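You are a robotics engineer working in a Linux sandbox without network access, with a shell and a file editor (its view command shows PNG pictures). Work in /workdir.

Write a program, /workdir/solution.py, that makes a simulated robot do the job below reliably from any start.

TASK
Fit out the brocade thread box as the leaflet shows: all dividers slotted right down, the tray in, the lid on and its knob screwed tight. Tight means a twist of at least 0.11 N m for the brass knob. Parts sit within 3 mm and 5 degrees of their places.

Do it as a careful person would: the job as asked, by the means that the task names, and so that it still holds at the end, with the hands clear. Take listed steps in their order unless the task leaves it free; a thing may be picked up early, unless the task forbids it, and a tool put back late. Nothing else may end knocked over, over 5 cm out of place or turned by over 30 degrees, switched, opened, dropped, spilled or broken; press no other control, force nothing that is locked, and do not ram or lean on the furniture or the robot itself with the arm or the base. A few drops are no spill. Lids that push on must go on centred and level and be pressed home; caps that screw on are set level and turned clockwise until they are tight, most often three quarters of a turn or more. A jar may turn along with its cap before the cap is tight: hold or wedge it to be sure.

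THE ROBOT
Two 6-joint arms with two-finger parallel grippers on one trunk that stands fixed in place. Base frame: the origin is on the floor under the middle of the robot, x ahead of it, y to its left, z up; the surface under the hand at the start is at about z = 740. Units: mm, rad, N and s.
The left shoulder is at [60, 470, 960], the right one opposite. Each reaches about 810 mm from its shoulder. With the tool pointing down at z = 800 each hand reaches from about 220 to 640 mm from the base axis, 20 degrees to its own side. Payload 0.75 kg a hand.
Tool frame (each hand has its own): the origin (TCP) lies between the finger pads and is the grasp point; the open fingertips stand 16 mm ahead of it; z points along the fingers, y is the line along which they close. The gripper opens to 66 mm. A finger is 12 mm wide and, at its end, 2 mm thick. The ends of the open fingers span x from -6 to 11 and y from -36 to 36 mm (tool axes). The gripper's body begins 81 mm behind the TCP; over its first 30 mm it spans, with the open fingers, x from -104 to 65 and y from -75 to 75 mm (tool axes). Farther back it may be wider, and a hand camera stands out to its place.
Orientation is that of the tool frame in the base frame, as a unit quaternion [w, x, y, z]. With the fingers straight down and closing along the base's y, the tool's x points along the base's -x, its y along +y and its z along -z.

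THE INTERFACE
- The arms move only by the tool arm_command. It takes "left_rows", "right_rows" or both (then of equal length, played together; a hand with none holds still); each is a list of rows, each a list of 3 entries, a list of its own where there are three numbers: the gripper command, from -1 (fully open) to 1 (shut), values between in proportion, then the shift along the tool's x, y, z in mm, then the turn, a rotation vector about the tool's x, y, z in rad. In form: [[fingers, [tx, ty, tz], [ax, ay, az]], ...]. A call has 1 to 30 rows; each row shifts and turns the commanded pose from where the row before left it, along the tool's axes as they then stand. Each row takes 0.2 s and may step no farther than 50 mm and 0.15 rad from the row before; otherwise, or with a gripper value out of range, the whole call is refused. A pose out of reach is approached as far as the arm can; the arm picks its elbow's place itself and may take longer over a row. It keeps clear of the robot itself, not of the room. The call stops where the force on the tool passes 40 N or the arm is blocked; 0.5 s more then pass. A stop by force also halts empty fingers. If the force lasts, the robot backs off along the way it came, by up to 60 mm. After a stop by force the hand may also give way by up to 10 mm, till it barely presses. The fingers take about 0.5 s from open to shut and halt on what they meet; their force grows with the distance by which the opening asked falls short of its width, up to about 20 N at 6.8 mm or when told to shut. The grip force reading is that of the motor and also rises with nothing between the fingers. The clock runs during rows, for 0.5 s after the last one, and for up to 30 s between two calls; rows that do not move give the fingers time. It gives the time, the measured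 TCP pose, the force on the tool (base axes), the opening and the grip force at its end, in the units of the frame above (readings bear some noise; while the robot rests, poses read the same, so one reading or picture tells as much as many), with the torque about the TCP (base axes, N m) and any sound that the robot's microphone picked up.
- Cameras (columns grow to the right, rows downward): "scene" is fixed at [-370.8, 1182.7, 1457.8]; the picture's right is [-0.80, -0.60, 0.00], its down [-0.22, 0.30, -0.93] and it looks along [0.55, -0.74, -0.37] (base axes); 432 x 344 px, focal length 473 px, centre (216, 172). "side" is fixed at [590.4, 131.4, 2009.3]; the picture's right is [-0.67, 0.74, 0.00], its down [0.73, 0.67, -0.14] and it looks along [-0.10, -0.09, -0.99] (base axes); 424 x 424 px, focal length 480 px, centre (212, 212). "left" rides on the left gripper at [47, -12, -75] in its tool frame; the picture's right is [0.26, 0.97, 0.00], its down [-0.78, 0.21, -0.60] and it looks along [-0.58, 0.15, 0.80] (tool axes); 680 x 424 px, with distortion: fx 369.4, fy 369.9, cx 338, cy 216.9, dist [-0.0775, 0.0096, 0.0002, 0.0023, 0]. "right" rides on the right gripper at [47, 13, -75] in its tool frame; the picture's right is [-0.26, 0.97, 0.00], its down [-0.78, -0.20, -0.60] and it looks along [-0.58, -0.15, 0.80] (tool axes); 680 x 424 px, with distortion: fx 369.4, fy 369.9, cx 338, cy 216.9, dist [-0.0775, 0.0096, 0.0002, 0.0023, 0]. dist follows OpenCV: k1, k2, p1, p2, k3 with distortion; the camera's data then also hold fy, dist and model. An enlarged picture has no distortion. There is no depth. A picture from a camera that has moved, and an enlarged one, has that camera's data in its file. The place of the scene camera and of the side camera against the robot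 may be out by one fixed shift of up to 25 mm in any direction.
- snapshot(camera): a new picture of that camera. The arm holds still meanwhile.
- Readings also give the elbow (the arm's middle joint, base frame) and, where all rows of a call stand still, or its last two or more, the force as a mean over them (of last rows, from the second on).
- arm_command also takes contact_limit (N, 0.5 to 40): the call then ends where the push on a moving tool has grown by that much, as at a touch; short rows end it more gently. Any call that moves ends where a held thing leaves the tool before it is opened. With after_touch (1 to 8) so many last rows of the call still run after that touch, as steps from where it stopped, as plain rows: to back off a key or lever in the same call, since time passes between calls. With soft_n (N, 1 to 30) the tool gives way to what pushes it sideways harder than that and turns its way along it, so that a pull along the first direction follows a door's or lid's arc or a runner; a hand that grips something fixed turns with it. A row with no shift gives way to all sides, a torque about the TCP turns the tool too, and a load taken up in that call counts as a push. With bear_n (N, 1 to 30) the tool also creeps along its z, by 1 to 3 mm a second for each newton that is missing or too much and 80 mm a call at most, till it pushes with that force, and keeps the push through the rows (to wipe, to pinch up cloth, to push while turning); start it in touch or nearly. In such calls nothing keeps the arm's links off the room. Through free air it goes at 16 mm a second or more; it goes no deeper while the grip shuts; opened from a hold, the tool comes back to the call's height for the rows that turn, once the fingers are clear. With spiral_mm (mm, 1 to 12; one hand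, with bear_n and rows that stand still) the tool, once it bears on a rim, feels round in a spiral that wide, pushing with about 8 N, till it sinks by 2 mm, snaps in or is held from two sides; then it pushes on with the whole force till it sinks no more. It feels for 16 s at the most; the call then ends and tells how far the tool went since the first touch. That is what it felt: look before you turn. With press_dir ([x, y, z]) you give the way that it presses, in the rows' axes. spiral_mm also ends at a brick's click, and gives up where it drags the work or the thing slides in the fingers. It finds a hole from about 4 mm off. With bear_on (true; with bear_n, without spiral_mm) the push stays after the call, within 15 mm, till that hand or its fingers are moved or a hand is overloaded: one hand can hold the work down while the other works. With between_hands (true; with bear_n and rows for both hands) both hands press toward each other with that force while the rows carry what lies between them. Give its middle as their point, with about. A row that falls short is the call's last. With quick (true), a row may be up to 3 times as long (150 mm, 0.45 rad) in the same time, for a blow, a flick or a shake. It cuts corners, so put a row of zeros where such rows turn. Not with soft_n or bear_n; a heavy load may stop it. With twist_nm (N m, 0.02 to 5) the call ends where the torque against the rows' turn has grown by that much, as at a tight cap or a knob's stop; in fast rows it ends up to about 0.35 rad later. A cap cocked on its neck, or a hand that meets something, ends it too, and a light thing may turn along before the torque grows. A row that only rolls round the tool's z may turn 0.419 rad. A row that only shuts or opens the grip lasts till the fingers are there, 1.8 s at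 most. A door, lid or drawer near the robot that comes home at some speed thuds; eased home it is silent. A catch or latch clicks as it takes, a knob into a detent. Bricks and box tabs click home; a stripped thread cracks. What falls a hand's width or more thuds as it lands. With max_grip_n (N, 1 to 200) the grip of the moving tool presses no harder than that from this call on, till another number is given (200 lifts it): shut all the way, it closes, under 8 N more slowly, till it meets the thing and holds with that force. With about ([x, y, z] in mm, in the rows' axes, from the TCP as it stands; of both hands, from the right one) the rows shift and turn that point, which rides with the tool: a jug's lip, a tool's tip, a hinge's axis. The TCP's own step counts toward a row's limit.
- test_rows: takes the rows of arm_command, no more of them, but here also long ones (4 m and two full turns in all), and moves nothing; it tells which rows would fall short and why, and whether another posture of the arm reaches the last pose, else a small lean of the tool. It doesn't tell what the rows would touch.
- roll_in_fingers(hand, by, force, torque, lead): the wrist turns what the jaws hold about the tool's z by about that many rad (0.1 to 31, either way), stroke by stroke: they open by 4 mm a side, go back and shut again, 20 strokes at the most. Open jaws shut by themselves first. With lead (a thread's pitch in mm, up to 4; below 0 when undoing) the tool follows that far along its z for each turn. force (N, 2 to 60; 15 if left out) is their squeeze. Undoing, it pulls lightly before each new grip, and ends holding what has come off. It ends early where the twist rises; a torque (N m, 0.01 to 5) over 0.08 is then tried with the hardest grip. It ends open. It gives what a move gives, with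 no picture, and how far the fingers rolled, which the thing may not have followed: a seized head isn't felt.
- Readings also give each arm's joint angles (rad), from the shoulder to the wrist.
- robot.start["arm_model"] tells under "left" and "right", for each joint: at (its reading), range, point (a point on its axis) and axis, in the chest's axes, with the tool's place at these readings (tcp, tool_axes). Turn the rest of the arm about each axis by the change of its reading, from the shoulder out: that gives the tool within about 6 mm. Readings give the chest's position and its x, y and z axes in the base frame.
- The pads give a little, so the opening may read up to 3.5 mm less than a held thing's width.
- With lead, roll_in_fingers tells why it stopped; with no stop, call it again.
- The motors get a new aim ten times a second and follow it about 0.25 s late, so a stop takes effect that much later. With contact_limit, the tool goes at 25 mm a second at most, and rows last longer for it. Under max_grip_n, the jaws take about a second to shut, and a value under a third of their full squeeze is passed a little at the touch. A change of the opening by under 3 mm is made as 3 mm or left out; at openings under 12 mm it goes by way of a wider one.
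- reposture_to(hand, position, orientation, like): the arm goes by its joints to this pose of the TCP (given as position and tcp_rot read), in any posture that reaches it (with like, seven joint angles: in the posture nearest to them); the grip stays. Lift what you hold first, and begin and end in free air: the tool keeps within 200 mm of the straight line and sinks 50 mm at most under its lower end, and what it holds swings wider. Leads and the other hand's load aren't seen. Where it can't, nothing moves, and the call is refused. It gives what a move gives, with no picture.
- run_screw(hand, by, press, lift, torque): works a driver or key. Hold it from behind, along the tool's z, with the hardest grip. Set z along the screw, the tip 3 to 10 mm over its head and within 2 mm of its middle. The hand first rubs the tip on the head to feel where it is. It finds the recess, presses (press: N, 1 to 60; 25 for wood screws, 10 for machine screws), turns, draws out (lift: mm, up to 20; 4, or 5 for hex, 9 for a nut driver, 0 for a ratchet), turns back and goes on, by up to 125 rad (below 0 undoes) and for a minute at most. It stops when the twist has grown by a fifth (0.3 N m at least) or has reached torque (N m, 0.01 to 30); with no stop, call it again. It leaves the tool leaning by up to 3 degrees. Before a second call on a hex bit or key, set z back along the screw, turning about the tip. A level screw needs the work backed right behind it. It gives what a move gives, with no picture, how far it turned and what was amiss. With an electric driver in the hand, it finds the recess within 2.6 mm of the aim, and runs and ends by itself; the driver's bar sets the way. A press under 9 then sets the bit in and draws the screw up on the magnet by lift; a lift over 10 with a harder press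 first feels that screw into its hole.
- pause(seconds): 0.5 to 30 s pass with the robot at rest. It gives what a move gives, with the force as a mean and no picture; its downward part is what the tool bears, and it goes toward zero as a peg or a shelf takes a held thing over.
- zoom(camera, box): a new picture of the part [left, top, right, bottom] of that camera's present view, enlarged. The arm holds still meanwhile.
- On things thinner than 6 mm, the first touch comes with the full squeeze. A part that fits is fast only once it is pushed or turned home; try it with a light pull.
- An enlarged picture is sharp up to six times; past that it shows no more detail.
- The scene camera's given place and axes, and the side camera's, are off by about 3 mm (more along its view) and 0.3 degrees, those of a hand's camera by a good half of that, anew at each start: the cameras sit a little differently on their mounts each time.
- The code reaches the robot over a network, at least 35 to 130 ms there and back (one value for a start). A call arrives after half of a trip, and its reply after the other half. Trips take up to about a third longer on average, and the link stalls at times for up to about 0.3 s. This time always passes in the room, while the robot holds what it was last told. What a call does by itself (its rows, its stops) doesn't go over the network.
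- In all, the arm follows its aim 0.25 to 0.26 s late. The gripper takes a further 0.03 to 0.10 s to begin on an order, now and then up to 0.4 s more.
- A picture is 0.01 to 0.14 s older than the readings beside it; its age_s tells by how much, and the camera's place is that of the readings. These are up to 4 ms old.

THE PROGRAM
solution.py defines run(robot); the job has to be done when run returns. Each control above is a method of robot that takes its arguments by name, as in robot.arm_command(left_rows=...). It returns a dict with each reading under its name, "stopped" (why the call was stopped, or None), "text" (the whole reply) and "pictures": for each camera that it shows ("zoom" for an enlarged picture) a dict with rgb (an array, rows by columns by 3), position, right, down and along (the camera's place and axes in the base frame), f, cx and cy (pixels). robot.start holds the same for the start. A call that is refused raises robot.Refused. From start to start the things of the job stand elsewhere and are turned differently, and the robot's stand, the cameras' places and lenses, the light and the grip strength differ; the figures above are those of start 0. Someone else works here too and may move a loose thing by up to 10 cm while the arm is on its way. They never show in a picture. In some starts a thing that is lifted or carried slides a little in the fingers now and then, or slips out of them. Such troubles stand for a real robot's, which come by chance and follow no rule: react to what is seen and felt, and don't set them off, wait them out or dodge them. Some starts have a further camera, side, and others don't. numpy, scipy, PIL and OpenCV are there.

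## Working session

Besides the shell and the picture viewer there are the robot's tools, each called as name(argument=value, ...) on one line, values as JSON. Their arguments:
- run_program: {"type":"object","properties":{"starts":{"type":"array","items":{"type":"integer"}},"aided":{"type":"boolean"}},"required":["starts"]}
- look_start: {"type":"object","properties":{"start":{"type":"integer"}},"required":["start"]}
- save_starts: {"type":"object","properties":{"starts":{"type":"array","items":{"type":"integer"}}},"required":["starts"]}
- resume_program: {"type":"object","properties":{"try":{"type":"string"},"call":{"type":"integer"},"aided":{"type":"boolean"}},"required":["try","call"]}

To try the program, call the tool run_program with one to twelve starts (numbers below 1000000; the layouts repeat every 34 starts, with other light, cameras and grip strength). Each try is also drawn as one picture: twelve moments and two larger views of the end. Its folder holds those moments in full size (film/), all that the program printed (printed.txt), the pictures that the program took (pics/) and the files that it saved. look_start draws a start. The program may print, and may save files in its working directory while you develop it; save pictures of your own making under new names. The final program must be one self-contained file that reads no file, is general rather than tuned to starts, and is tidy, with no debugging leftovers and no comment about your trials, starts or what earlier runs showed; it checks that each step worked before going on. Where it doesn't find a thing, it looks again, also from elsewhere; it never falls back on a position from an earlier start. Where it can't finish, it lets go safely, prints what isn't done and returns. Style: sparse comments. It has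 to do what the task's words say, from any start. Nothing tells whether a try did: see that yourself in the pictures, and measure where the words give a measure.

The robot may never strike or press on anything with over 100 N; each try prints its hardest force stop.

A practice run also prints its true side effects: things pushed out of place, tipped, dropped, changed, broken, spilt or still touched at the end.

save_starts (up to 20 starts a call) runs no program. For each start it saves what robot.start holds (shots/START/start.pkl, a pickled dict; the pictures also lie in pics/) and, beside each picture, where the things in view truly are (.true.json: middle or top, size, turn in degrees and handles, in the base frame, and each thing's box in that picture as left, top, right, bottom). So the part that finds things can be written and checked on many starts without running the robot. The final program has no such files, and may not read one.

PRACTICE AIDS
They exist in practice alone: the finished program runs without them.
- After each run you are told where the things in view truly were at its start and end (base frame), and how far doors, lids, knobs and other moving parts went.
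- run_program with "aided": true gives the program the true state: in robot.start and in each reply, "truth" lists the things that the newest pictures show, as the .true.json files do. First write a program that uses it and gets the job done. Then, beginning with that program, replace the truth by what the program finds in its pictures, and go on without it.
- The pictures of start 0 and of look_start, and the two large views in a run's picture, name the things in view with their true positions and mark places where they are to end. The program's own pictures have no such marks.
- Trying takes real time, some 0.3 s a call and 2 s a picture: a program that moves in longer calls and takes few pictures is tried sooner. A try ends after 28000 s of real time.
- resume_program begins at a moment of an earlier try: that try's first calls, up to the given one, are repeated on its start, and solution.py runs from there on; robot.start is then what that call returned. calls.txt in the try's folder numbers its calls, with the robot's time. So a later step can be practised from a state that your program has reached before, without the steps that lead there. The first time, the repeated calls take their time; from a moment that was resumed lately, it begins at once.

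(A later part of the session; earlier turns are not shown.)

```bash
cd /workdir && cat src/e_cell.py
```

```text
# ---------------------------------------------------------------- the work cell

BOARD_TOP, BOARD_HEIGHT, LID_REST, TIPS = 746., 6., 12., 16.
CLEAR = BOARD_TOP + BOX[2] + 80
# The board's outline in the frame of its rack, whose x points toward the box.
BOARD = np.array([(-140., -190.), (660., 190.)])
OVERVIEWS = {'right': ((520, -20), (380, -140), (470, -320)), 'left': ((520, 20), (360, 140), (500, 300))}
# For each part that is searched for: the steps in mm and degrees, the slack in pixels, and the least score, count and tint.
SEARCH = {'box': (10, 6, 7, .7, 170, -9), 'tray': (10, 6, 7, .42, 130, .2), 'lid': (10, 6, 7, .58, 70, 1.4),
          'knob': (4, 180, 3, .55, 18, -9), 'long': (6, 4, 5, .66, 120, .12)}
COUNTS = {'long': 2, 'cross': 3, 'low': 3}
FALLEN = spread(4., [12., 2., 3.])


class Thing:
    """A part and its pose, which is kept against whatever carries it: an arm, another thing or nothing."""

    def __init__(self, kind, T=np.eye(4), carrier=None):
        self.kind, self.hold, self.shape, self.carrier = kind, kind, SHAPES[kind], carrier
        self.resting, self.done, self.origin = True, False, T
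        self.put(T)

    @property
    def T(self):
        return self.rel if self.carrier is None else self.carrier.T @ self.rel

    @property
    def p(self):
        return self.T[:3, 3]

    @property
    def middle(self):
        return apply(self.T, self.shape.middle)

    def put(self, T):
        self.rel = T if self.carrier is None else inv(self.carrier.T) @ T

    def attach(self, carrier):
        T, self.carrier = self.T, carrier
        self.put(T)

    def corners(self):
        return apply(self.T, self.shape.corners)


def gap(a, b, shifts=np.zeros(3)):
    """The distance between two things' footprints, with the first moved by each of the shifts."""
    axes = np.vstack([level(t.T)[:3, :2].T for t in (a, b)])
    A, B, moved = a.corners() @ axes.T, b.corners() @ axes.T, shifts @ axes.T
    return np.maximum(A.min(0) + moved - B.max(0), B.min(0) - A.max(0) - moved).max(-1)


def grid(lo, hi, step, z=0.):
    return np.array(list(product(np.arange(lo[0], hi[0], step), np.arange(lo[1], hi[1], step), [z])), float)


def level(T, height=0.):
    """T set upright about the point at that height."""
    return turned(apply(T, (0, 0, height)) - height * UP, yaw_of(T))


def doubt(view, T, mm, deg):
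    """The covariance of a pose T that comes from not knowing the camera's."""
    return carried(spread(mm, deg), inv(view.T) @ T)


def calibrate(arms, sightings, places):
    """Finds the arms' errors and the places where the box has stood, and how far each sighting is off.

    A sighting is an arm, its joints, the number of the place, the box in the camera's frame and the covariance of that."""
    n = len(ERRORS)
    weights = [np.linalg.cholesky(np.linalg.inv(cov + carried(spread(.35, .07), Z))).T for *_, Z, cov in sightings]

    def unpack(x):
        errors = {arm: x[i * n:i * n + n] * ERRORS for i, arm in enumerate(arms)}
        return errors, [turned((u, v, BOARD_TOP + 2 * x[2 * n]), yaw) for u, v, yaw in x[2 * n + 1:].reshape(-1, 3)]

    def misses(x):
        errors, boxes = unpack(x)
        return np.array([W @ offset(arm.camera(q, errors[arm]) @ Z, boxes[k])
                         for (arm, q, k, Z, _), W in zip(sightings, weights)])

    x = np.concatenate([arm.errors / ERRORS for arm in arms] + [[0]] + [np.r_[T[:2, 3], yaw_of(T)] for T in places])
    x = least_squares(lambda x: np.r_[misses(x).ravel(), x[:2 * n + 1]], x, loss='soft_l1', f_scale=2., max_nfev=12).x
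    errors, places[:] = unpack(x)
    for arm in arms:
        arm.errors = errors[arm]
    return np.linalg.norm(misses(x), axis=1)


class Cell:
    """The two arms and what they know of the things on the board."""

    def __init__(self, robot):
        self.robot = robot
        self.left, self.right = self.arms = [Arm(robot, name) for name in HANDS]
        self.things, self.rack, self.floor = [], None, BOARD_TOP
        self.box, self.tray, self.lid, self.knob = (Thing(kind) for kind in ('box', 'tray', 'lid', 'knob'))
        self.sightings, self.places, self.rest, self.watched = [], [], None, None
        self.left.mate, self.right.mate = self.right, self.left

    def nearer(self, p):
        return self.left if p[1] > 0 else self.right

    def of_kind(self, kind):
        return [t for t in self.things if t.kind == kind]

    def inside(self, P):
        """How far within the board's outline the points are."""
        P = apply(inv(self.rack.T), P)[..., :2]
        return np.minimum(P - BOARD[0], BOARD[1] - P).min(-1)

    def ground(self, thing, P):
        """The height of what a thing stands on at each of these places; one that has fallen may be on the box or the lid."""
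        z = np.full(len(P), self.floor) - (BOARD_HEIGHT * (self.inside(P) < -8) if self.rack else 0)
        if thing is self.lid:
            z[np.linalg.norm((P - self.rest.p)[:, :2], axis=1) < 50 if self.rest else ...] = self.floor + LID_REST
        if self.rest and thing in (self.tray, self.lid, self.knob):
            under, size = (self.lid, LID) if thing is self.knob else (self.box, BOX)
            z[(np.abs(apply(inv(under.T), P)[:, :2]) < size[:2] / 2).all(1)] = under.p[2] + size[2]
        return z

    def grounded(self, view, thing, T):
        """The pose T of a standing thing, moved along the sight line to the height of what it stands on."""
        z, top = self.ground(thing, T[None, :3, 3])[0], thing.shape.corners[-1, 2]
        point = apply(T, top * UP)
        T = pose(view.on_plane(view.project(point), z + top)[0] - point) @ T
        return level(T, RAIL[2] / 2 if thing.kind in DIVIDERS else top)

    def rise(self, arm, z=CLEAR):
        T = arm.tool(arm.goal)
        if T[2, 3] < z - 1:
            arm.glide(arm.drawn_in(raised(T, z - T[2, 3])), 25, 0, 0)

    def park(self, *arms):
        for arm in arms:
            T = pose(arm.shoulder + [230, -40 * arm.side, 90], pointing(0))
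            if np.linalg.norm(arm.T[:3, 3] - T[:3, 3]) > 30:
                self.rise(arm)
                arm.travel(T)

    def survey(self, arm, aim, turn=0., distance=520., steep=62., points=None):
        """A picture of the board about that point."""
        self.park(arm.mate)
        self.rise(arm)
        p = np.r_[aim[:2], BOARD_TOP]
        poses = [arm.viewpoint(p, arm.bearing(p) + np.radians(turn), np.radians(steep - i), distance) for i in range(0, 25, 6)]
        arm.travel(next((T for T in poses if arm.stretch(T) < REACH - 5 and arm.can(T)), arm.drawn_in(poses[2])))
        return arm.look(points)

    def measure(self, view, thing, own=(2., 1.5), camera=(1.5, .4), tries=2, T=None, more=()):
        """Fits a thing that lies about at T. own is a covariance, or mm and degrees along the board."""
        T = thing.T if T is None else T
        if np.ndim(own) == 1:
            own = spread([own[0], own[0], .4], [.15, .15, own[1]])
        hiding = [(t.shape.blocks, t.T) for t in self.things if t is not thing] + [(GRIPPER, view.other)]
        return fit([view, *more], thing.shape, T, own + doubt(view, T, *camera), hiding, tries)

    def spot(self, view, thing, near=None):
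        """The pose at which a view best shows a thing standing on the board, or None."""
        step, turn, slack, score, count, tinted = SEARCH[thing.kind]
        spots = grid((200, -600), (820, 560), step)
        spots[:, 2] = self.ground(thing, spots)
        if near is not None:
            spots = spots[np.linalg.norm((spots - near)[:, :2], axis=1) < 70]
        if self.rack:
            spots = spots[(self.inside(spots) > -70) & (apply(inv(self.rack.T), spots)[:, 1] < BOARD[1, 1] + 10)]
        best, high = Fit(None, None), spots[:, 2] > self.floor + LID_REST + 1
        for places, aloft in ((spots[~high], False), (spots[high], True)):
            for T in islice(sweep(view, thing.shape, places, np.radians(np.arange(0, 180, turn)), slack), 8):
                found = self.measure(view, thing, (.6 * step, min(.6 * turn, 4)), (3., .8) if self.places else (6., 2.), T=T)
                if not found.good(score, count) or found.score * found.count <= best.score * best.count:
                    continue
                # The brocade has round flowers of the knob's size and colour.
                if aloft and thing is self.knob and speckle(view, apply(found.T, KNOB[1] * UP), 9.) > .03:
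                    continue
                if thing.shape.hue is None or tint(view, thing.shape, found.T) @ thing.shape.hue > tinted:
                    best = found
        return best.T

    def searching(self, thing, views):
        """Pictures in which to look for a thing: those at hand, where it last was, and then all over."""
        yield from views
        for turn in (0, 25, -25):
            if thing in self.things:
                yield self.survey(self.nearer(thing.p), thing.p, turn)
            for arm in self.arms[::1 if thing.kind in DIVIDERS else -1]:
                for aim in OVERVIEWS[arm.name]:
                    yield self.survey(arm, aim, turn)

    def find(self, thing, views=()):
        """Finds a thing that stands on the board; a second look, aimed at it, has to bear it out."""
        for view in self.searching(thing, views):
            T = self.spot(view, thing)
            if T is not None:
                view = self.survey(self.nearer(T[:3, 3]), T[:3, 3], 0, 300 if thing is self.knob else 450)
                T = self.spot(view, thing, T[:3, 3])
            if T is not None:
                thing.put(self.grounded(view, thing, T))
                if thing not in self.things:
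                    self.things.append(thing)
                return view
        raise Trouble(f'the {thing.kind} was not found')

    def best_fallen(self, views, card, poses, least=(.5, 50)):
        """The best fit of a divider from any of these poses that has its colour and isn't one of its fellows, or None."""
        loose, options = carried(FALLEN, pose(-card.shape.middle)), [(-np.inf, None)]
        fellows = [t.middle for t in self.of_kind(card.kind) if t is not card]
        for T in poses:
            T = self.measure(views[0], card, loose, (1., .3), T=T, more=views[1:]).T
            fits = [self.measure(view, card, spread(1., .5), (1., .3), T=T) for view in views]
            T = between(fits[0].T, fits[-1].T, .5)
            p, bottom = apply(T, card.shape.middle), apply(T, card.shape.corners)[:, 2].min()
            possible = np.linalg.norm(fellows - p, axis=1).min() > 14 and bottom > self.floor - BOARD_HEIGHT - 8
            if possible and all(found.good(*least) for found in fits):
                if max(tint(view, card.shape, T) @ card.shape.hue for view in views) > .12:
                    options.append((sum(found.score for found in fits) - np.linalg.norm((p - card.middle)[:2]) / 1000, T))
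        return max(options, key=lambda o: o[0])[1]

    def find_fallen(self, card):
        """Finds a divider that has fallen, whether it stands, leans or lies."""
        middle, spots = card.shape.middle, grid((200, -200), (820, 560), 6, self.floor + RAIL[2] / 2)
        spots, turns = spots[self.inside(spots) > -70], np.radians(np.arange(0, 180, 5))
        for view in self.searching(card, ()):
            poses = [T for lie in (pose(), pose((0, middle[2], 0), rot([np.pi / 2, 0, 0])))
                     for T in islice(sweep(view, card.shape, spots, turns, 5, lie), 12)]
            T = self.best_fallen([view], card, [card.T] + poses, (.45, 40))
            if T is not None:
                p, corners = apply(T, middle), apply(T, 1.3 * card.shape.corners)
                views = [self.survey(self.nearer(p), p, turn, 330, steep, corners) for turn, steep in ((-20, 70), (20, 50))]
                T = self.best_fallen(views, card, [T @ about(middle, (a, 0, 0)) for a in np.arange(12) * np.pi / 6])
            if T is not None:
                card.put(max((T, T @ about(middle, (np.pi, 0, 0))), key=lambda U: sum(slotted(v, card.kind, U) for v in views)))
                card.resting = False
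                return
        raise Trouble(f'a {card.kind} divider was not found again')

    def cards_beside(self, view, T):
        """The dividers, as worth, kind and pose, that best fill a row of slots in which one of them stands at T."""
        fits, sure = {}, {0: level(T)}
        for slot in sorted(range(-7, 8), key=abs):
            near = min(sure, key=lambda s: abs(s - slot))
            for kind in COUNTS:
                found = self.measure(view, Thing(kind), (1.5, .5), (1., .3), T=sure[near] @ pose((0, 40 * (slot - near), 0)))
                worth = found.score * min(found.count / 40, 1) + .5 * min(tint(view, SHAPES[kind], found.T) @ HUES[kind], .3)
                fits[slot, kind] = worth, kind, level(found.T)
            worth, _, U = max((fits[slot, kind] for kind in COUNTS), key=lambda f: f[0])
            if worth > .65:
                sure[slot] = U
        kinds, rows = [kind for kind, n in COUNTS.items() for _ in range(n)], []
        for first in range(-7, 1):
            table = [[fits[first + i, kind] for kind in kinds] for i in range(len(kinds))]
            order = linear_sum_assignment([[-f[0] for f in line] for line in table])[1]
            rows.append([line[k] for line, k in zip(table, order)])
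        return max(rows, key=lambda row: sum(f[0] for f in row))

    def find_rack(self, views=()):
        """Finds the dividers, and from their row the rack and the board."""
        first = Thing('long')
        view = self.find(first, views)
        self.things.remove(first)
        for turn, least in ((0, .62), (-20, .55), (20, .5), (-40, .45), (0, .42), (None, .4)):
            cards = self.cards_beside(view, self.measure(view, first, (4., 1.5)).T)
            log('cards', [(round(float(w), 2), k) for w, k, _ in cards])  #dev
            worths = np.array([card[0] for card in cards])
            if worths.min() > least and np.median(worths) > .65:
                places, weights = np.array([T[:3, 3] for _, _, T in cards]), worths ** 2
                along, middle = np.polyfit(RACK_SLOTS, places, 1, w=weights)
                T = turned(np.r_[middle[:2], self.floor], np.arctan2(-along[0], along[1]))
                self.rack = Thing('rack', T if apply(inv(T), self.box.p)[0] > 0 else T @ turned((0, 0, 0), np.pi))
                self.things.append(self.rack)
                self.things += [Thing(kind, T @ pose((0, y, 0)), self.rack) for (_, kind, _), y in zip(cards, RACK_SLOTS)]
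                return
            if turn is not None:
                aim = max([first.p] + [T[:3, 3] for w, _, T in cards if w > .65], key=lambda p: p[0]) - (185, 0, 0)
                view = self.survey(self.nearer(aim), aim, turn, 480, 52)
        raise Trouble('the dividers were not all found')

    def calibration_views(self, arm, box):
        target, way = box.p + 50 * UP, arm.bearing(box.p)
        for turn, elevation, distance, roll in ((0, 50, 360, 0), (-28, 42, 380, 25), (0, 36, 300, -40), (0, 66, 290, 55),
                                                (30, 52, 320, 0), (10, 68, 380, -50), (-10, 48, 470, 45), (0, 58, 240, -10)):
            for flatter in (0, 8, 16, 24):
                T = arm.viewpoint(target, way + np.radians(turn), np.radians(elevation - flatter), distance, np.radians(roll))
                if T[2, 3] > BOARD_TOP + 150 and arm.stretch(T) < REACH - 10 and arm.joints(T) is not None:
                    yield T
                    break

    def calibrate(self):
        """Looks at the box from several postures of each arm and works out the arms' errors."""
        box, least = self.box, 3 if self.places else 5
        for _ in range(3):
            sightings, places = list(self.sightings), self.places + [box.T]
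            for arm in self.arms:
                self.park(arm.mate)
                self.rise(arm)
                for T in islice(self.calibration_views(arm, Thing('box', box.T)), 6 if self.places else 8):
                    arm.travel(T)
                    view = arm.look()
                    seen = sum(s[0] is arm for s in sightings)
                    found = self.measure(view, box, camera=(4., 1.2) if seen > 1 else (8., 3.), tries=4)
                    if found.good(.66, 120):
                        sightings.append((arm, view.q, len(self.places), inv(view.T) @ found.T, found.cov))
                        if seen < 2:
                            calibrate(self.arms, sightings, places)
                            box.put(places[-1])
            if sightings:
                sightings = [s for s, miss in zip(sightings, calibrate(self.arms, sightings, places)) if miss < 6]
            if all(sum(s[0] is arm and s[2] == len(self.places) for s in sightings) >= least for arm in self.arms):
                calibrate(self.arms, sightings, places)
                if self.places:
                    self.rack.put(places[0] @ inv(self.places[0]) @ self.rack.T)
                box.put(places[-1])
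                self.floor, self.sightings, self.places = box.p[2], sightings, places
                return
            self.find(box)
        raise Trouble('the cameras could not be matched to the arms')

    def look_around(self):
        views = {}
        for arm in self.arms:
            views[arm] = [self.survey(arm, aim) for aim in OVERVIEWS[arm.name][::-1]]
            arm.find_mount(views[arm])
        self.find(self.box, views[self.right][::-1] + views[self.left][::-1])
        self.calibrate()
        for arm in self.arms:
            for view in views[arm]:
                view.T = arm.camera(view.q)
        self.find_rack(views[self.left] + views[self.right])
        for thing in (self.tray, self.lid, self.knob):
            self.find(thing, views[self.right] + views[self.left])
        for thing in (self.box, self.tray, self.lid, self.knob):
            thing.attach(self.rack)
        self.rest = copy(self.lid)
```

```bash
cd /workdir && sed -n 1,290p src/f_hands.py
```

```text
# ---------------------------------------------------------------- handling

IN_HAND = spread([2., 1., 2.], [1., 3., 1.])
STEADY = spread([.8, .5, .8], [.5, 1.5, .4])
SLID = spread([5., 1., 5.], [1., 8., 2.])
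LEANING = carried(spread(0., [4., 0., 0.]), pose((0, 0, -RAIL[2] / 2)))
# Where a hand looks from, against its grasp, before it takes a divider from the other.
PEEKS = np.array([about((0, 0, TIPS), (.45, 0, 0)) @ pose((80, 0, -180)), backed(pose(), 55)])
FINGERTIP = np.array([(-3, 0, TIPS), (9, 0, TIPS)])
BY_EDGES = ' by edges'
# For each part: the height of what is pinched, how deep the fingers take it, its width between them,
# the most that they may lean, and how far over its seat it has to pass.
HOLDS = {'long': (40., 30., CARD, 36, 88.), 'cross': (40., 30., CARD, 21, 88.), 'low': (22., 12., CARD, 27, 45.),
         'tray': (SPINE_TOP, 18., CARD, 36, 48.), 'lid': (LID[2] + STUD, 9., 6., 45, 22.),
         'knob': (KNOB[1], 12., KNOB[0], 36, 26.), 'lid by knob': (LID[2] + KNOB[1], 11., KNOB[0], 36, 22.),
         'tipped knob': (18., 13., KNOB[0], 36, 26.), 'sideways knob': (18., 14., KNOB[0], 36, 26.),
         'upturned knob': (12., 9.5, KNOB[0], 36, 26.),
         **{kind + BY_EDGES: (height, height, height, 24, 0.) for kind, (_, height, _, _) in DIVIDERS.items()}}
# How far the hand can lean over flat ground, toward its camera and away from it.
LEANS = (45, -36)
# For each divider: the height in its base at which it enters its slots, and how askew it passes the box's rim.
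ENTRIES = {'long': (LEDGE - .5, 14.), 'cross': (FLOOR + 19.5, 17.), 'low': (TRAY_FLOOR + 13.5, 0.)}
SEATS = {'long': [pose((0, y, FLOOR)) for y in LONG_AT], 'cross': [turned((x, 0, FLOOR), np.pi / 2) for x in CROSS_AT],
         'tray': [pose((0, 0, LEDGE))], 'low': [turned((x, 0, TRAY_FLOOR), np.pi / 2) for x in CROSS_AT],
         'lid': [pose((0, 0, BOX[2] - PLUG))], 'knob': [pose((0, 0, LID[2]))]}
# Twists in N m: the first is enough if the fingers then slip, the second is aimed at.
FIRM, TIGHT = .13, .2
# How far the hand aims below a knob that it turns, so that it keeps the lid down.
BEAR = 6.


def pinch(point, yaw, lean, middle=3.):
    """The tool's pose with the middle of its fingertips at that point; lean is in degrees."""
    return pose(point, pointing(yaw, np.radians(lean))) @ pose((-middle, 0, -TIPS))


def turns_of(kind, seat):
    n = 8 if kind == 'knob' else 2
    return np.array([seat @ turned((0, 0, 0), 2 * np.pi * i / n) for i in range(n)])


def edge_grasps(kind):
    """Ways to take a lying divider by its edges, from either face, and what each costs."""
    length, height, _, _ = DIVIDERS[kind]
    ways = list(product((0, length / 2 - 11, 11 - length / 2), (1, -1), (0, np.pi), (0, 8, 16, 24)))
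    grasps = [pose((x, 0, height / 2), rot([face * np.pi / 2, 0, 0])) @ pinch(-5 * UP, yaw, lean) for x, face, yaw, lean in ways]
    return np.array(grasps), np.array([abs(x) / 10 + lean / 4 for x, _, _, lean in ways])


def end_grasp(kind):
    """A pinch on a divider's end, along its length."""
    length, height, _, _ = DIVIDERS[kind]
    return pose((length / 2 - 20, 0, height / 2), rot([0, np.pi / 2, 0])) @ pinch((0, 0, 0), np.pi, 0)


@cache
def grasps_of(kind, upright=False):
    """Ways to pinch a part, in its own frame, and what each costs; upright keeps to those for standing the knob up."""
    if kind.endswith(BY_EDGES):
        return edge_grasps(kind.removesuffix(BY_EDGES))
    top, depth, _, most, _ = HOLDS[kind]
    turns, step = (2, 3) if kind in DIVIDERS or kind == 'tray' else (2 if KNOB_RESTS.get(kind) else 24, 9)
    ways = product(np.arange(turns) * 2 * np.pi / turns, [0] if upright else range(0, most + 1, step))
    if upright and KNOB_RESTS.get(kind):
        ways = zip((np.pi, 0), LEANS)
    grasps, costs = [], []
    for yaw, lean in ways:
        a = np.radians(lean)
        point = rot([0, 0, yaw]) @ [depth / 2 * np.tan(a), 0, top - depth + 6 * abs(np.sin(a))]
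        grasps.append(pinch(point, yaw, lean, 0. if kind in KNOB_RESTS else 3.))
        costs.append((lean - (0 if kind in KNOB_RESTS else 9)) ** 2 / 25)
    return np.array(grasps), np.array(costs)


def clashes(T, width, points, margin=5.):
    """Whether a hand at T, open that wide, would meet any of the points."""
    blocks = GRIPPER + [[[-margin, -margin - width / 2, -margin], [margin, margin + width / 2, 0]]]
    P = apply(inv(T), points)[:, None]
    return ((P > blocks[:, 0]) & (P < blocks[:, 1])).all(2).any()


class Hands(Cell):
    """Picking up, lining up and setting down."""

    def watch(self, eye, height=80., lower=0.):
        """Brings the idle hand's camera to where it sees the box and what is held over it."""
        target = self.box.p + height * UP
        for azimuth, elevation in ((52, 42), (62, 42), (42, 42), (72, 45), (62, 34), (52, 52), (80, 36)):
            T = eye.viewpoint(target, -eye.side * np.radians(azimuth), np.radians(elevation - lower), 400)
            if eye.can(T):
                if np.linalg.norm(eye.T[:3, 3] - T[:3, 3]) > 25:
                    self.rise(eye)
                    eye.travel(T)
                    eye.glide(T)
                    self.watched = None
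                return
        raise Trouble('there is no place to watch the box from')

    def approach(self, arm, T):
        """Goes to T, or as near it as the arm reaches, from high enough to pass over everything."""
        self.rise(arm)
        heights = (CLEAR - T[2, 3], 0) if T[2, 3] < CLEAR - 25 else (0,)
        arm.travel(*[arm.drawn_in(raised(T, z)) for z in heights])

    def leave(self, arm):
        arm.glide(arm.drawn_in(raised(arm.tool(arm.goal), 45), 0), 12, 0, 0)
        arm.width = OPEN
        self.rise(arm)

    def check(self, arm, part, mm, deg):
        """Measures a part from where the hand is."""
        view = arm.look(part.corners())
        found = self.measure(view, part, self.looseness(part, mm, deg), (.8, .15))
        if not found.good(.45, 12):
            raise Lost(f'the {part.kind} is not where it was')
        part.put(self.grounded(view, part, found.T) if part.resting else found.T)

    def looseness(self, part, mm, deg):
        if not part.resting:
            return spread(mm, 2 * deg)
        return spread([mm, mm, .4], [.15, .15, deg]) + LEANING * (part.kind in DIVIDERS)

    def take(self, arm, part, grasp):
        _, depth, width, _, _ = HOLDS[part.hold]
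        way = yaw_of(part.T @ grasp) + np.pi
        if part.kind in DIVIDERS:
            way += np.sign(wrap(arm.bearing(part.p) - way)) * np.radians(50)
        elif part.kind != 'tray':
            way = arm.bearing(part.p)
        distance = 330 if part.kind in ('tray', 'lid') else 270
        views = [arm.drawn_in(arm.viewpoint(part.p + 15 * UP, w, np.radians(55), distance)) for w in (way, arm.bearing(part.p))]
        self.approach(arm, next((T for T in views if arm.can(T)), views[-1]))
        self.check(arm, part, 4., 2.)
        back = 30 * (part is self.knob)
        self.approach(arm, backed(raised(part.T @ grasp, depth + 40 - back), back))
        self.check(arm, part, *((2., .7) if part.kind == 'lid' else (.7, .3)))
        T, part.origin = part.T @ grasp, part.T
        by_edges = part.hold.endswith(BY_EDGES)
        if by_edges:
            ground = self.ground(part, part.middle[None])[0]
            part.put(raised(part.T, max(ground + CARD / 2 - part.middle[2], 0)))
            T = raised(T, max(ground - 1.5 - apply(T, FINGERTIP)[:, 2].min(), 0))
        arm.grip(width + 14)
        free = arm.settle(raised(T, depth + 5)) and arm.settle(T, 6, (1.5, 1.5, 1.5, 1, 1, 1), 4)
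        if not free and arm.T[2, 3] > T[2, 3] + 5:
            raise Lost(f'something is in the way over the {part.kind}')
        log('at grasp', showd(offset(T, arm.T)))  #dev
        if part.kind == 'tray':
            found = self.measure(arm.look(), part, (1., .5), (1., .3))
            if found.shown > 25 and found.score < .3:
                raise Lost('the tray has moved')
        arm.grip(0, gentle=by_edges)
        log('shut', arm.opening, arm.force)  #dev
        self.take_hold(arm, part)
        arm.glide(raised(T, 20), 4, rest=4)
        log('lift', arm.opening, showd(offset(raised(T, 20), arm.T)), arm.force)  #dev
        self.rise(arm)

    def take_hold(self, arm, part):
        """Notes that the shut fingers hold a part, which they have drawn to the middle between them."""
        top, depth, width, _, _ = HOLDS[part.hold]
        if not arm.holds(width):
            raise Lost(f'the fingers missed the {part.kind}')
        part.attach(arm)
        part.rel = pose((0, -apply(part.rel, (0, 0, top - depth / 2))[1], 0)) @ part.rel
        part.resting, arm.load = False, width

    def meet(self, card, grasp):
        """Holds a divider out to the other hand, which is to take it by that grasp; either end may count as its front."""
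        giver, taker = card.carrier, card.carrier.mate
        ways = product((300, 380, 460), (-60, 0, 60), (1060, 1130, 1200), (-.5, 0, .5), (.5, .8, 1.1), np.arange(12) * np.pi / 6)
        gives = np.array([pose(p, pointing(giver.bearing(p) + yaw, lean) @ rot([0, 0, roll])) for *p, yaw, lean, roll in ways])
        rels = turns_of(card.kind, card.rel)
        steps = rels @ grasp
        takes = gives[:, None] @ steps
        apart = np.linalg.norm(steps[:, :3, 3] - 120 * (steps[:, :3, 2] - UP), axis=1)
        costs = giver.unease(gives)[:, None] + taker.unease(takes) + 2 * (apart.max() - apart)
        for index in np.argsort(costs, axis=None)[:np.isfinite(costs).sum()]:
            i, g = np.unravel_index(index, costs.shape)
            if giver.can(gives[i], backed(gives[i], 120)) and taker.can(takes[i, g], *takes[i, g] @ PEEKS):
                log('meeting', costs[i, g], apart, g, gives[i][:3, 3], gives[i][:3, 2], takes[i, g][:3, 2], giver.joints(gives[i]), taker.joints(takes[i, g]))  #dev
                card.rel = rels[g]
                self.park(taker)
                giver.travel(gives[i])
                giver.settle(gives[i])
                return
        raise Trouble('the hands have no place to meet')

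    def hand_over(self, card, grasp):
        """Passes a divider to the other hand, which pinches its faces."""
        giver, taker = card.carrier, card.carrier.mate
        self.meet(card, grasp)
        taker.travel(card.T @ grasp @ PEEKS[0])
        for _ in range(3):
            for peek, own in zip(PEEKS, (spread(4., 2.), spread([.5, 1.5, .5], .7))):
                taker.glide(card.T @ grasp @ peek, 15)
                found = self.measure(taker.look(card.corners()), card, own, (.3, .1), 4)
                if found.good(.45, 20):
                    card.put(found.T)
            T = card.T @ grasp
            truly(self, card, 'offered')  #dev
            taker.grip(CARD + 22)
            taker.settle(backed(T, 40), 8)
            taker.settle(T, 6)
            taker.grip(0)
            log('passed', taker.opening, showd(offset(T, taker.T)), taker.force, giver.force)  #dev
            if taker.holds(CARD):
                giver.grip(giver.load + 16)
                card.hold = card.kind
                card.origin = raised(card.T, self.box.p[2] + BOX[2] - card.corners()[:, 2].min())
                self.take_hold(taker, card)
                truly(self, card, 'taken')  #dev
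                giver.glide(backed(giver.tool(giver.goal), 110), 12, 0, 0)
                giver.width = OPEN
                return self.park(giver)
            taker.grip(OPEN)
            taker.glide(backed(T, 55))
        raise Trouble(f'the {taker.name} hand could not take a divider over')

    def let_go(self, arm, part, base, seat):
        arm.grip(HOLDS[part.hold][2] + 11)
        part.carrier, part.rel = base, seat

    def sight(self, eye, base, part=None, own=IN_HAND):
        """Measures the box, the base in it and a part, all in one picture."""
        view = eye.look(np.vstack([self.box.corners(), (part or base).corners()]))
        for spreads in ((2.5, 1.5), (7., 4.)):
            found = self.measure(view, self.box, spreads, (.3, .08) if self.watched is eye else (1., .3))
            if found.good(.55, 40):
                self.box.put(found.T)
                self.watched = eye
                break
        if base is self.tray:
            found = self.measure(view, base, (.7, .3), (.1, .03))
            if found.good(.5, 60):
                base.put(found.T)
        if part is None:
            return True
        if part.carrier in self.arms:
            pads = pose((0, 0, -10)) @ part.rel
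            found = self.measure(view, part, carried(own, pads), (.3, .1))
            if not found.good(.6, 25):
                slid = self.measure(view, part, carried(SLID, pads), (.3, .1), 4)
                found = slid if slid.score > found.score + .1 else found
        else:
            found = self.measure(view, part, own, (.3, .1))
        if found.good(.45, 25):
            part.put(found.T)
        return found.good(.45, 25)

    def bring(self, part, T, pace=5., within=(1., 1., 2., .6, .6, .4), tries=2):
        """Settles the hand so that the part in it is at T."""
        return part.carrier.settle(T @ inv(part.rel), pace, within, tries, T)

    def slot_in(self, arm, card, base, seat):
        """Lines a divider up at the mouths of its slots and lets it slide down them."""
        entry, skew = ENTRIES[card.kind]
        skew *= np.sign(wrap(arm.bearing(base.p) - yaw_of(base.T @ seat @ inv(card.rel)) - np.pi))
        rim = self.box.p[2] + BOX[2] - base.p[2]

        def at(z, yaw=0., aside=0.):
            return base.T @ raised(seat, z - seat[2, 3]) @ turned((0, aside, 0), np.radians(yaw))

        def tell(s):  #dev
            log(s, showd(offset(base.T @ seat, card.T)), arm.force, arm.opening)  #dev
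        self.approach(arm, at(rim + 50, skew) @ inv(card.rel))
        self.bring(card, at(rim + 12, skew), 10, (2, 2, 3, 1, 1, 1))
        self.sight(arm.mate, base, card)
        tell('hover')  #dev
        if skew:
            self.bring(card, at(rim + 4, skew), tries=1)
            self.bring(card, at(LEDGE + 6, skew))
            self.bring(card, at(LEDGE + 6), 8, tries=1)
            self.sight(arm.mate, base, card, STEADY)
            tell('square seen')  #dev
        for aside in (0, 0, 2, -2, 3.5, -3.5):
            self.bring(card, at(entry + 4, 0, aside), within=(1, .8, 2, 1, 1, .4))
            self.bring(card, at(entry, 0, aside), within=(1, .7, 1.8, 1, 1, .4), tries=6)
            tell('in')  #dev
            hold = inv(card.rel)
            if self.drop(arm, card, base, seat, aside):
                if card.kind == 'low':
                    self.straighten(arm, card, hold)
                return self.leave(arm)
            card.put(at(entry + 1, 0, aside))
            self.take_hold(arm, card)
            self.sight(arm.mate, base, card, SLID)
            tell('held again')  #dev
```

```bash
cd /workdir && sed -n 290,560p src/f_hands.py
```

```text
            tell('held again')  #dev
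        self.let_go(arm, card, base, inv(base.T) @ card.T)
        self.leave(arm)

    def drop(self, arm, card, base, seat, aside):
        """Lets a divider go and feels whether it has gone down; if not, the fingers end shut on it."""
        hold = inv(card.rel)
        # With the fingertips 5 mm over where the card's top belongs, they shut on nothing once it is down.
        depth = HOLDS[card.kind][0] - apply(hold, FINGERTIP)[:, 2].min()
        over = base.T @ seat @ pose((0, aside, depth + 5))
        self.let_go(arm, card, base, seat)
        for again in range(3):
            if again:
                arm.glide(raised(arm.tool(arm.goal), -4), 2, rest=4)
                arm.grip(CARD + 11)
            if again or card.kind != 'long':
                arm.settle(over @ hold, 5, (2, .7, 1.8, 1, 1, .4), 4, over)
            arm.grip(0)
            log('feel', arm.opening, showd(offset(over, arm.T @ inv(hold))))  #dev
            if arm.opening < 1:
                return True
        return False

    def straighten(self, arm, card, hold):
        """Pinches a low divider beside the tray's spine, as it can lean in its slot."""
        T = card.T @ pose((22 * np.sign(hold[0, 0]), 0, 0)) @ hold
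        arm.grip(CARD + 11)
        arm.glide(raised(T, HOLDS['low'][1] + 5), 6, rest=0)
        arm.settle(raised(T, 1), 4, (2.5, .6, 2, 1, 1, 1), 4, card.T)
        arm.grip(0)
        log('straighten', arm.opening, showd(offset(card.T, arm.T @ inv(T) @ card.T)), arm.force)  #dev
        arm.grip(CARD + 11)

    def lower_in(self, arm, tray, box, seat):
        """Sets the tray into the box: one corner first, then level along each of the two walls there."""
        half, dip = TRAY[:2] / 2, 9.
        signs = np.sign(apply(inv(box.T), arm.shoulder)[:2])
        corner = seat[:3, :3].T @ np.r_[signs * half, 0]
        tilt = np.array([-signs[1] / half[1], signs[0] / half[0], 0]) * (dip + 6) / 2

        def at(z, gaps, shares):
            place = np.r_[signs * (BOX[:2] / 2 - WALL - gaps), z]
            return box.T @ pose(place, rot(tilt * np.r_[shares, 0]) @ seat[:3, :3]) @ pose(-corner)

        def tell(s):  #dev
            log(s, showd(offset(box.T @ seat, tray.T)), arm.force, arm.opening)  #dev
        self.hover(arm, tray, at(BOX[2] + 40, 1, (0, 0)))
        tell('hover')  #dev
        push = 2.
        for _ in range(5):
            self.bring(tray, at(BOX[2] + 6, 5, (1, 1)), 8)
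            self.sight(arm.mate, box, tray, STEADY)
            self.bring(tray, at(BOX[2] - dip, 5, (1, 1)), 4, (1.2, 1.2, 1.5, .6, .6, .3), 5)
            tell('dipped')  #dev
            for gaps, shares in (((5, -1), (1, 1)), ((5, -push - .5), (0, 1)), ((-1, -push), (0, 1)), ((-3, -push), (0, 0))):
                self.bring(tray, at(BOX[2] - dip, np.array(gaps), shares), 1.5, (1.5, 1.5, 2, 1, 1, 1))
            self.sight(arm.mate, box, tray)
            tell('level seen')  #dev
            # A long side that has stayed as high as the rim rides on it.
            near, far = apply(inv(box.T) @ tray.T, np.outer([1, -1], corner * [0, 1, 0]))[:, 2]
            log('sides', push, round(near, 1), round(far, 1))  #dev
            if max(near, far) < BOX[2] - 3.5:
                break
            push += 1.2 if far > near else -1.6
            self.bring(tray, at(BOX[2] + 8, 1, (0, 0)), 4, tries=1)
        self.bring(tray, box.T @ raised(seat, 4), 4, tries=1)
        tell('down')  #dev
        self.let_go(arm, tray, box, seat)
        self.leave(arm)

    def hover(self, arm, part, T):
        """Shows a part to the other hand's camera, high over the box."""
        self.approach(arm, T @ inv(part.rel))
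        arm.settle(arm.tool(arm.goal), tries=1)
        self.sight(arm.mate, self.box, part)

    def put_lid(self, arm, lid, box, seat):
        """Rests the lid on the rim with one corner dipped in, and rubs it toward that corner and back till it drops."""
        inward = np.r_[np.sign(apply(inv(box.T), arm.shoulder)[:2]), 0]
        tilt = rot(np.r_[-inward[1] / TRAY[1], inward[0] / TRAY[0], 0] * 9)
        # The dark lid shows its edges only well clear of the dark box.
        self.hover(arm, lid, box.T @ raised(seat, 105))
        self.bring(lid, box.T @ pose(-4 * inward + (BOX[2] + 14) * UP, tilt @ seat[:3, :3]), 8, (1.2, 1.2, 2, .8, .8, .4), 4)
        arm.rub(3.)
        log('down', showd(offset(box.T @ seat, lid.T)), arm.force, arm.opening)  #dev
        for share in (3.5, -3, 0):
            arm.rub(3., (apply(box.T, share * inward) - lid.p) * [1, 1, 0], 12)
            log('rub', showd(offset(box.T @ seat, lid.T)), arm.force, arm.opening)  #dev
        self.let_go(arm, lid, box, seat)
        self.leave(arm)

    def over_lid(self, arm, p):
        """The upright pose, at the wrist's present angle, in which the hand holds a knob that stands at p."""
        return pinch(p + NECK * UP, yaw_of(arm.tool(arm.goal)) + np.pi, 0, 0.)

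    def true_up(self, arm, knob, lid):
        """Stands the knob on the lid and pinches it crosswise, which leaves it upright and in the middle of the hand."""
        spot = apply(lid.T, LID[2] * UP) + 36 * unit((arm.shoulder - lid.p) * [1, 1, 0])
        arm.wind(0.)
        T = self.over_lid(arm, spot)
        arm.settle(raised(T, 24), 10, (2, 2, 3, 1, 1, 2), 2)
        arm.settle(raised(T, 7), 6, (1, 1, 1.5, .5, .5, 2))
        arm.glide(raised(T, -4), 1.5)
        tell(self, arm, 'stood')  #dev
        for angle in (0., np.pi / 2):
            self.let_go(arm, knob, lid, inv(lid.T) @ turned(np.r_[knob.p[:2], spot[2]], 0))
            arm.wind(angle)
            arm.settle(self.over_lid(arm, knob.p), 3, (.7, .7, 1, .5, .5, 2), 4)
            arm.grip(0)
            log('pinch', arm.opening, showd(offset(self.over_lid(arm, knob.p), arm.T)))  #dev
            self.take_hold(arm, knob)
        arm.glide(raised(arm.T, 25), 5, 0, 0)

    def find_stud(self, arm, lid, deg=1.):
        """Measures the lid with the hand's own camera, at four angles of the wrist."""
        arm.settle(arm.drawn_in(self.over_lid(arm, lid.p + 90 * UP), 0), 10, (2, 2, 3, 1, 1, 2), 2)
        views = []
        for angle in (2.4, .8, -.8, -2.4):
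            arm.wind(angle)
            views.append(arm.look())
        found = self.measure(views[0], lid, (2.5, deg), (1., .2), 4, more=views[1:])
        if found.good(.35, 40):
            self.box.put(turned(np.r_[found.T[:2, 3], lid.p[2]], yaw_of(found.T)) @ inv(lid.rel))

    def tug(self, arm, knob, lid, lift):
        """Lifts the knob a little and tells from the lid's pattern what share of that way the lid has stayed behind."""
        before = arm.look()
        z0 = arm.T[2, 3]  #dev
        arm.glide(raised(arm.T, lift), 1.5)
        after = arm.look()
        a, b = (view.smooth.mean(2).astype(np.uint8) for view in (before, after))
        mask = 1 - cv2.dilate(before.hidden, np.ones((25, 25), np.uint8))
        cv2.circle(mask, np.int32(after.project(apply(knob.T, 12 * UP))).tolist(), 90, 0, -1)
        spots = cv2.goodFeaturesToTrack(a, 200, .05, 8, mask=mask)
        if spots is None:
            return 1.
        spots = spots[:, 0]
        P = before.on_plane(spots, lid.p[2] + LID[2])
        flow, due = cv2.calcOpticalFlowPyrLK(a, b, spots, None)[0] - spots, after.project(P) - spots
        on_lid = (np.abs(apply(inv(lid.T), P)[:, :2]) < LID[:2] / 2 - 5).all(1)
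        shares = ((flow * due).sum(1) / (due * due).sum(1))[on_lid]
        log('tug', len(shares), 'lift %.1f' % (arm.T[2, 3] - z0), np.percentile(shares, [10, 50, 90]), arm.force)  #dev
        return np.median(shares) if len(shares) else 1.

    def start_thread(self, arm, knob, lid):
        """Lowers the knob over the stud and turns it, till a light pull shows that the thread has caught."""
        for attempt in range(14):
            if attempt % 2 == 0:
                self.true_up(arm, knob, lid)
                self.find_stud(arm, lid)
            aside = rot([0, 0, 2.4 * attempt]) @ [1.2 * (attempt > 2), 0, LID[2]]
            T = self.over_lid(arm, apply(lid.T, aside))
            T = pose(apply(T, (0, 0, TIPS + NECK)) - apply(T, knob.rel[:3, 3])) @ T
            arm.settle(raised(T, STUD + 12), 6, (.7, .7, 1.5, .5, .5, 2))
            arm.settle(raised(T, STUD + 4), 2, (.4, .4, 1.5, .5, .5, 2), 6)
            tell(self, arm, 'over')  #dev
            arm.glide(raised(T, 3), 1.5, rest=4)
            tell(self, arm, 'down')  #dev
            T = about(apply(T, knob.rel[:3, 3]), -1.6 * UP) @ T
            arm.glide(raised(T, 3), 14, rest=4)
            tell(self, arm, 'turned')  #dev
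            behind = self.tug(arm, knob, lid, 6)
            if .25 < behind < .85:
                behind = self.tug(arm, knob, lid, 4)
            if behind < .5:
                arm.glide(raised(T, 5), 1.5)
                return
            arm.glide(raised(T, STUD + 12), 4, rest=2)
        raise Trouble('the knob does not start on its stud')

    def screw_on(self, arm, knob, lid, seat):
        """Sets the knob on its stud, runs it down in strokes and tightens it."""
        self.approach(arm, lid.T @ raised(seat, 45) @ inv(knob.rel))
        self.start_thread(arm, knob, lid)
        tell(self, arm, 'caught'); leans(self, 'caught')  #dev
        p = np.r_[knob.p[:2], lid.p[2] + LID[2] + 1]
        self.let_go(arm, knob, lid, seat)
        for _ in range(16):
            self.rewind(arm, p)
            self.clasp(arm)
            snug = arm.roll(2 * WRIST, .2, 1., twist_nm=.06)
            log('stroke', bool(snug), arm.opening, arm.twist, arm.force, np.round(arm.T[:3, 3] - p, 1))  #dev
            self.unclasp(arm, 1. if snug else BEAR + 1)
            if snug and self.tighten(arm, p):
                # The box may have turned along with the knob.
                self.find_stud(arm, lid, 5.)
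                return self.leave(arm)
        raise Lost('the knob does not get tight')

    def rewind(self, arm, p):
        """Turns the open hand back about the knob at p."""
        arm.wind(-WRIST)
        arm.settle(self.over_lid(arm, p), 5, (1, 1, 1.5, .5, .5, 2), 5)

    def clasp(self, arm):
        """Grips the knob and bears down on it; softly at first, since a jolt tips the low dividers."""
        arm.grip(0, gentle=True)
        arm.grip(0)
        if not arm.holds(KNOB[0]):
            raise Lost('the knob has come off its stud')
        arm.roll(0., sink=BEAR)

    def unclasp(self, arm, ease):
        arm.width = KNOB[0] + 11
        arm.roll(0., sink=-ease)

    def tighten(self, arm, p):
        """Turns a snug knob in small steps; true if the twist has risen far enough over that of the empty hand."""
        self.rewind(arm, p)
        idle = []
        for _ in range(3):
            arm.roll(.1)
            idle.append(arm.twist)
        self.clasp(arm)
        twists, tight = [], False
        while len(twists) < 24 and not tight:
            arm.roll(.05, sink=.2)
            twists.append(arm.twist - max(np.median(idle), .02))
            tight = sum(t > TIGHT for t in twists) > 1 or sum(t > FIRM for t in twists) > 5
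        log('tighten', idle, np.round(twists, 2))  #dev
        self.unclasp(arm, BEAR + .2 * len(twists))
        return tight

    def set_down(self, arm, part, T):
        """Stands a part on the board at T."""
        self.approach(arm, raised(T, 40) @ inv(part.rel))
        self.bring(part, raised(T, 8), 8, (2, 2, 2, 1, 1, 2))
        arm.rub(2.)
        self.let_go(arm, part, self.rack, inv(self.rack.T) @ turned(np.r_[part.p[:2], T[2, 3]], yaw_of(part.T)))
        part.resting = True
        self.leave(arm)

    def push(self, arm, card, shift, T):
        """Slides a lying divider by that shift, with the shut fingertips on the middle of its face; T turns the hand."""
        T = pose(card.middle + CARD / 2 * UP - apply(T, (3, 0, TIPS))) @ T
        self.approach(arm, raised(T, 50))
        arm.grip(0)
        arm.settle(raised(T, 5), 6)
        arm.rub(3.)
        arm.rub(3., shift, 12)
        self.leave(arm)

    def drag(self, arm, thing, grasp, width, path):
        """Pinches a wall or a rail of that width and slides the thing through the poses of the path."""
        T = thing.T @ grasp
        self.approach(arm, raised(T, 45))
        arm.grip(width + 17)
        if not (arm.settle(raised(T, 24)) and arm.settle(T, 6, (1.5, 1.5, 1.5, 1, 1, 1))):
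            raise Trouble(f'something is in the way over the {thing.kind}')
        arm.grip(0)
        log('pinched', thing.kind, arm.opening, showd(offset(T, arm.T)), arm.force)  #dev
        if arm.opening > 1:
            hold = inv(arm.T) @ thing.T
            for U in path:
                arm.glide(raised(U @ inv(hold), -1), 6, rest=4 if U is path[-1] else 0)
            T = arm.T @ hold
            log('dragged', show(T), 'aim', show(path[-1]), arm.opening, arm.force)  #dev
            thing.put(turned(np.r_[T[:2, 3], thing.p[2]], yaw_of(T)))
        arm.grip(width + 17)
        self.leave(arm)
```

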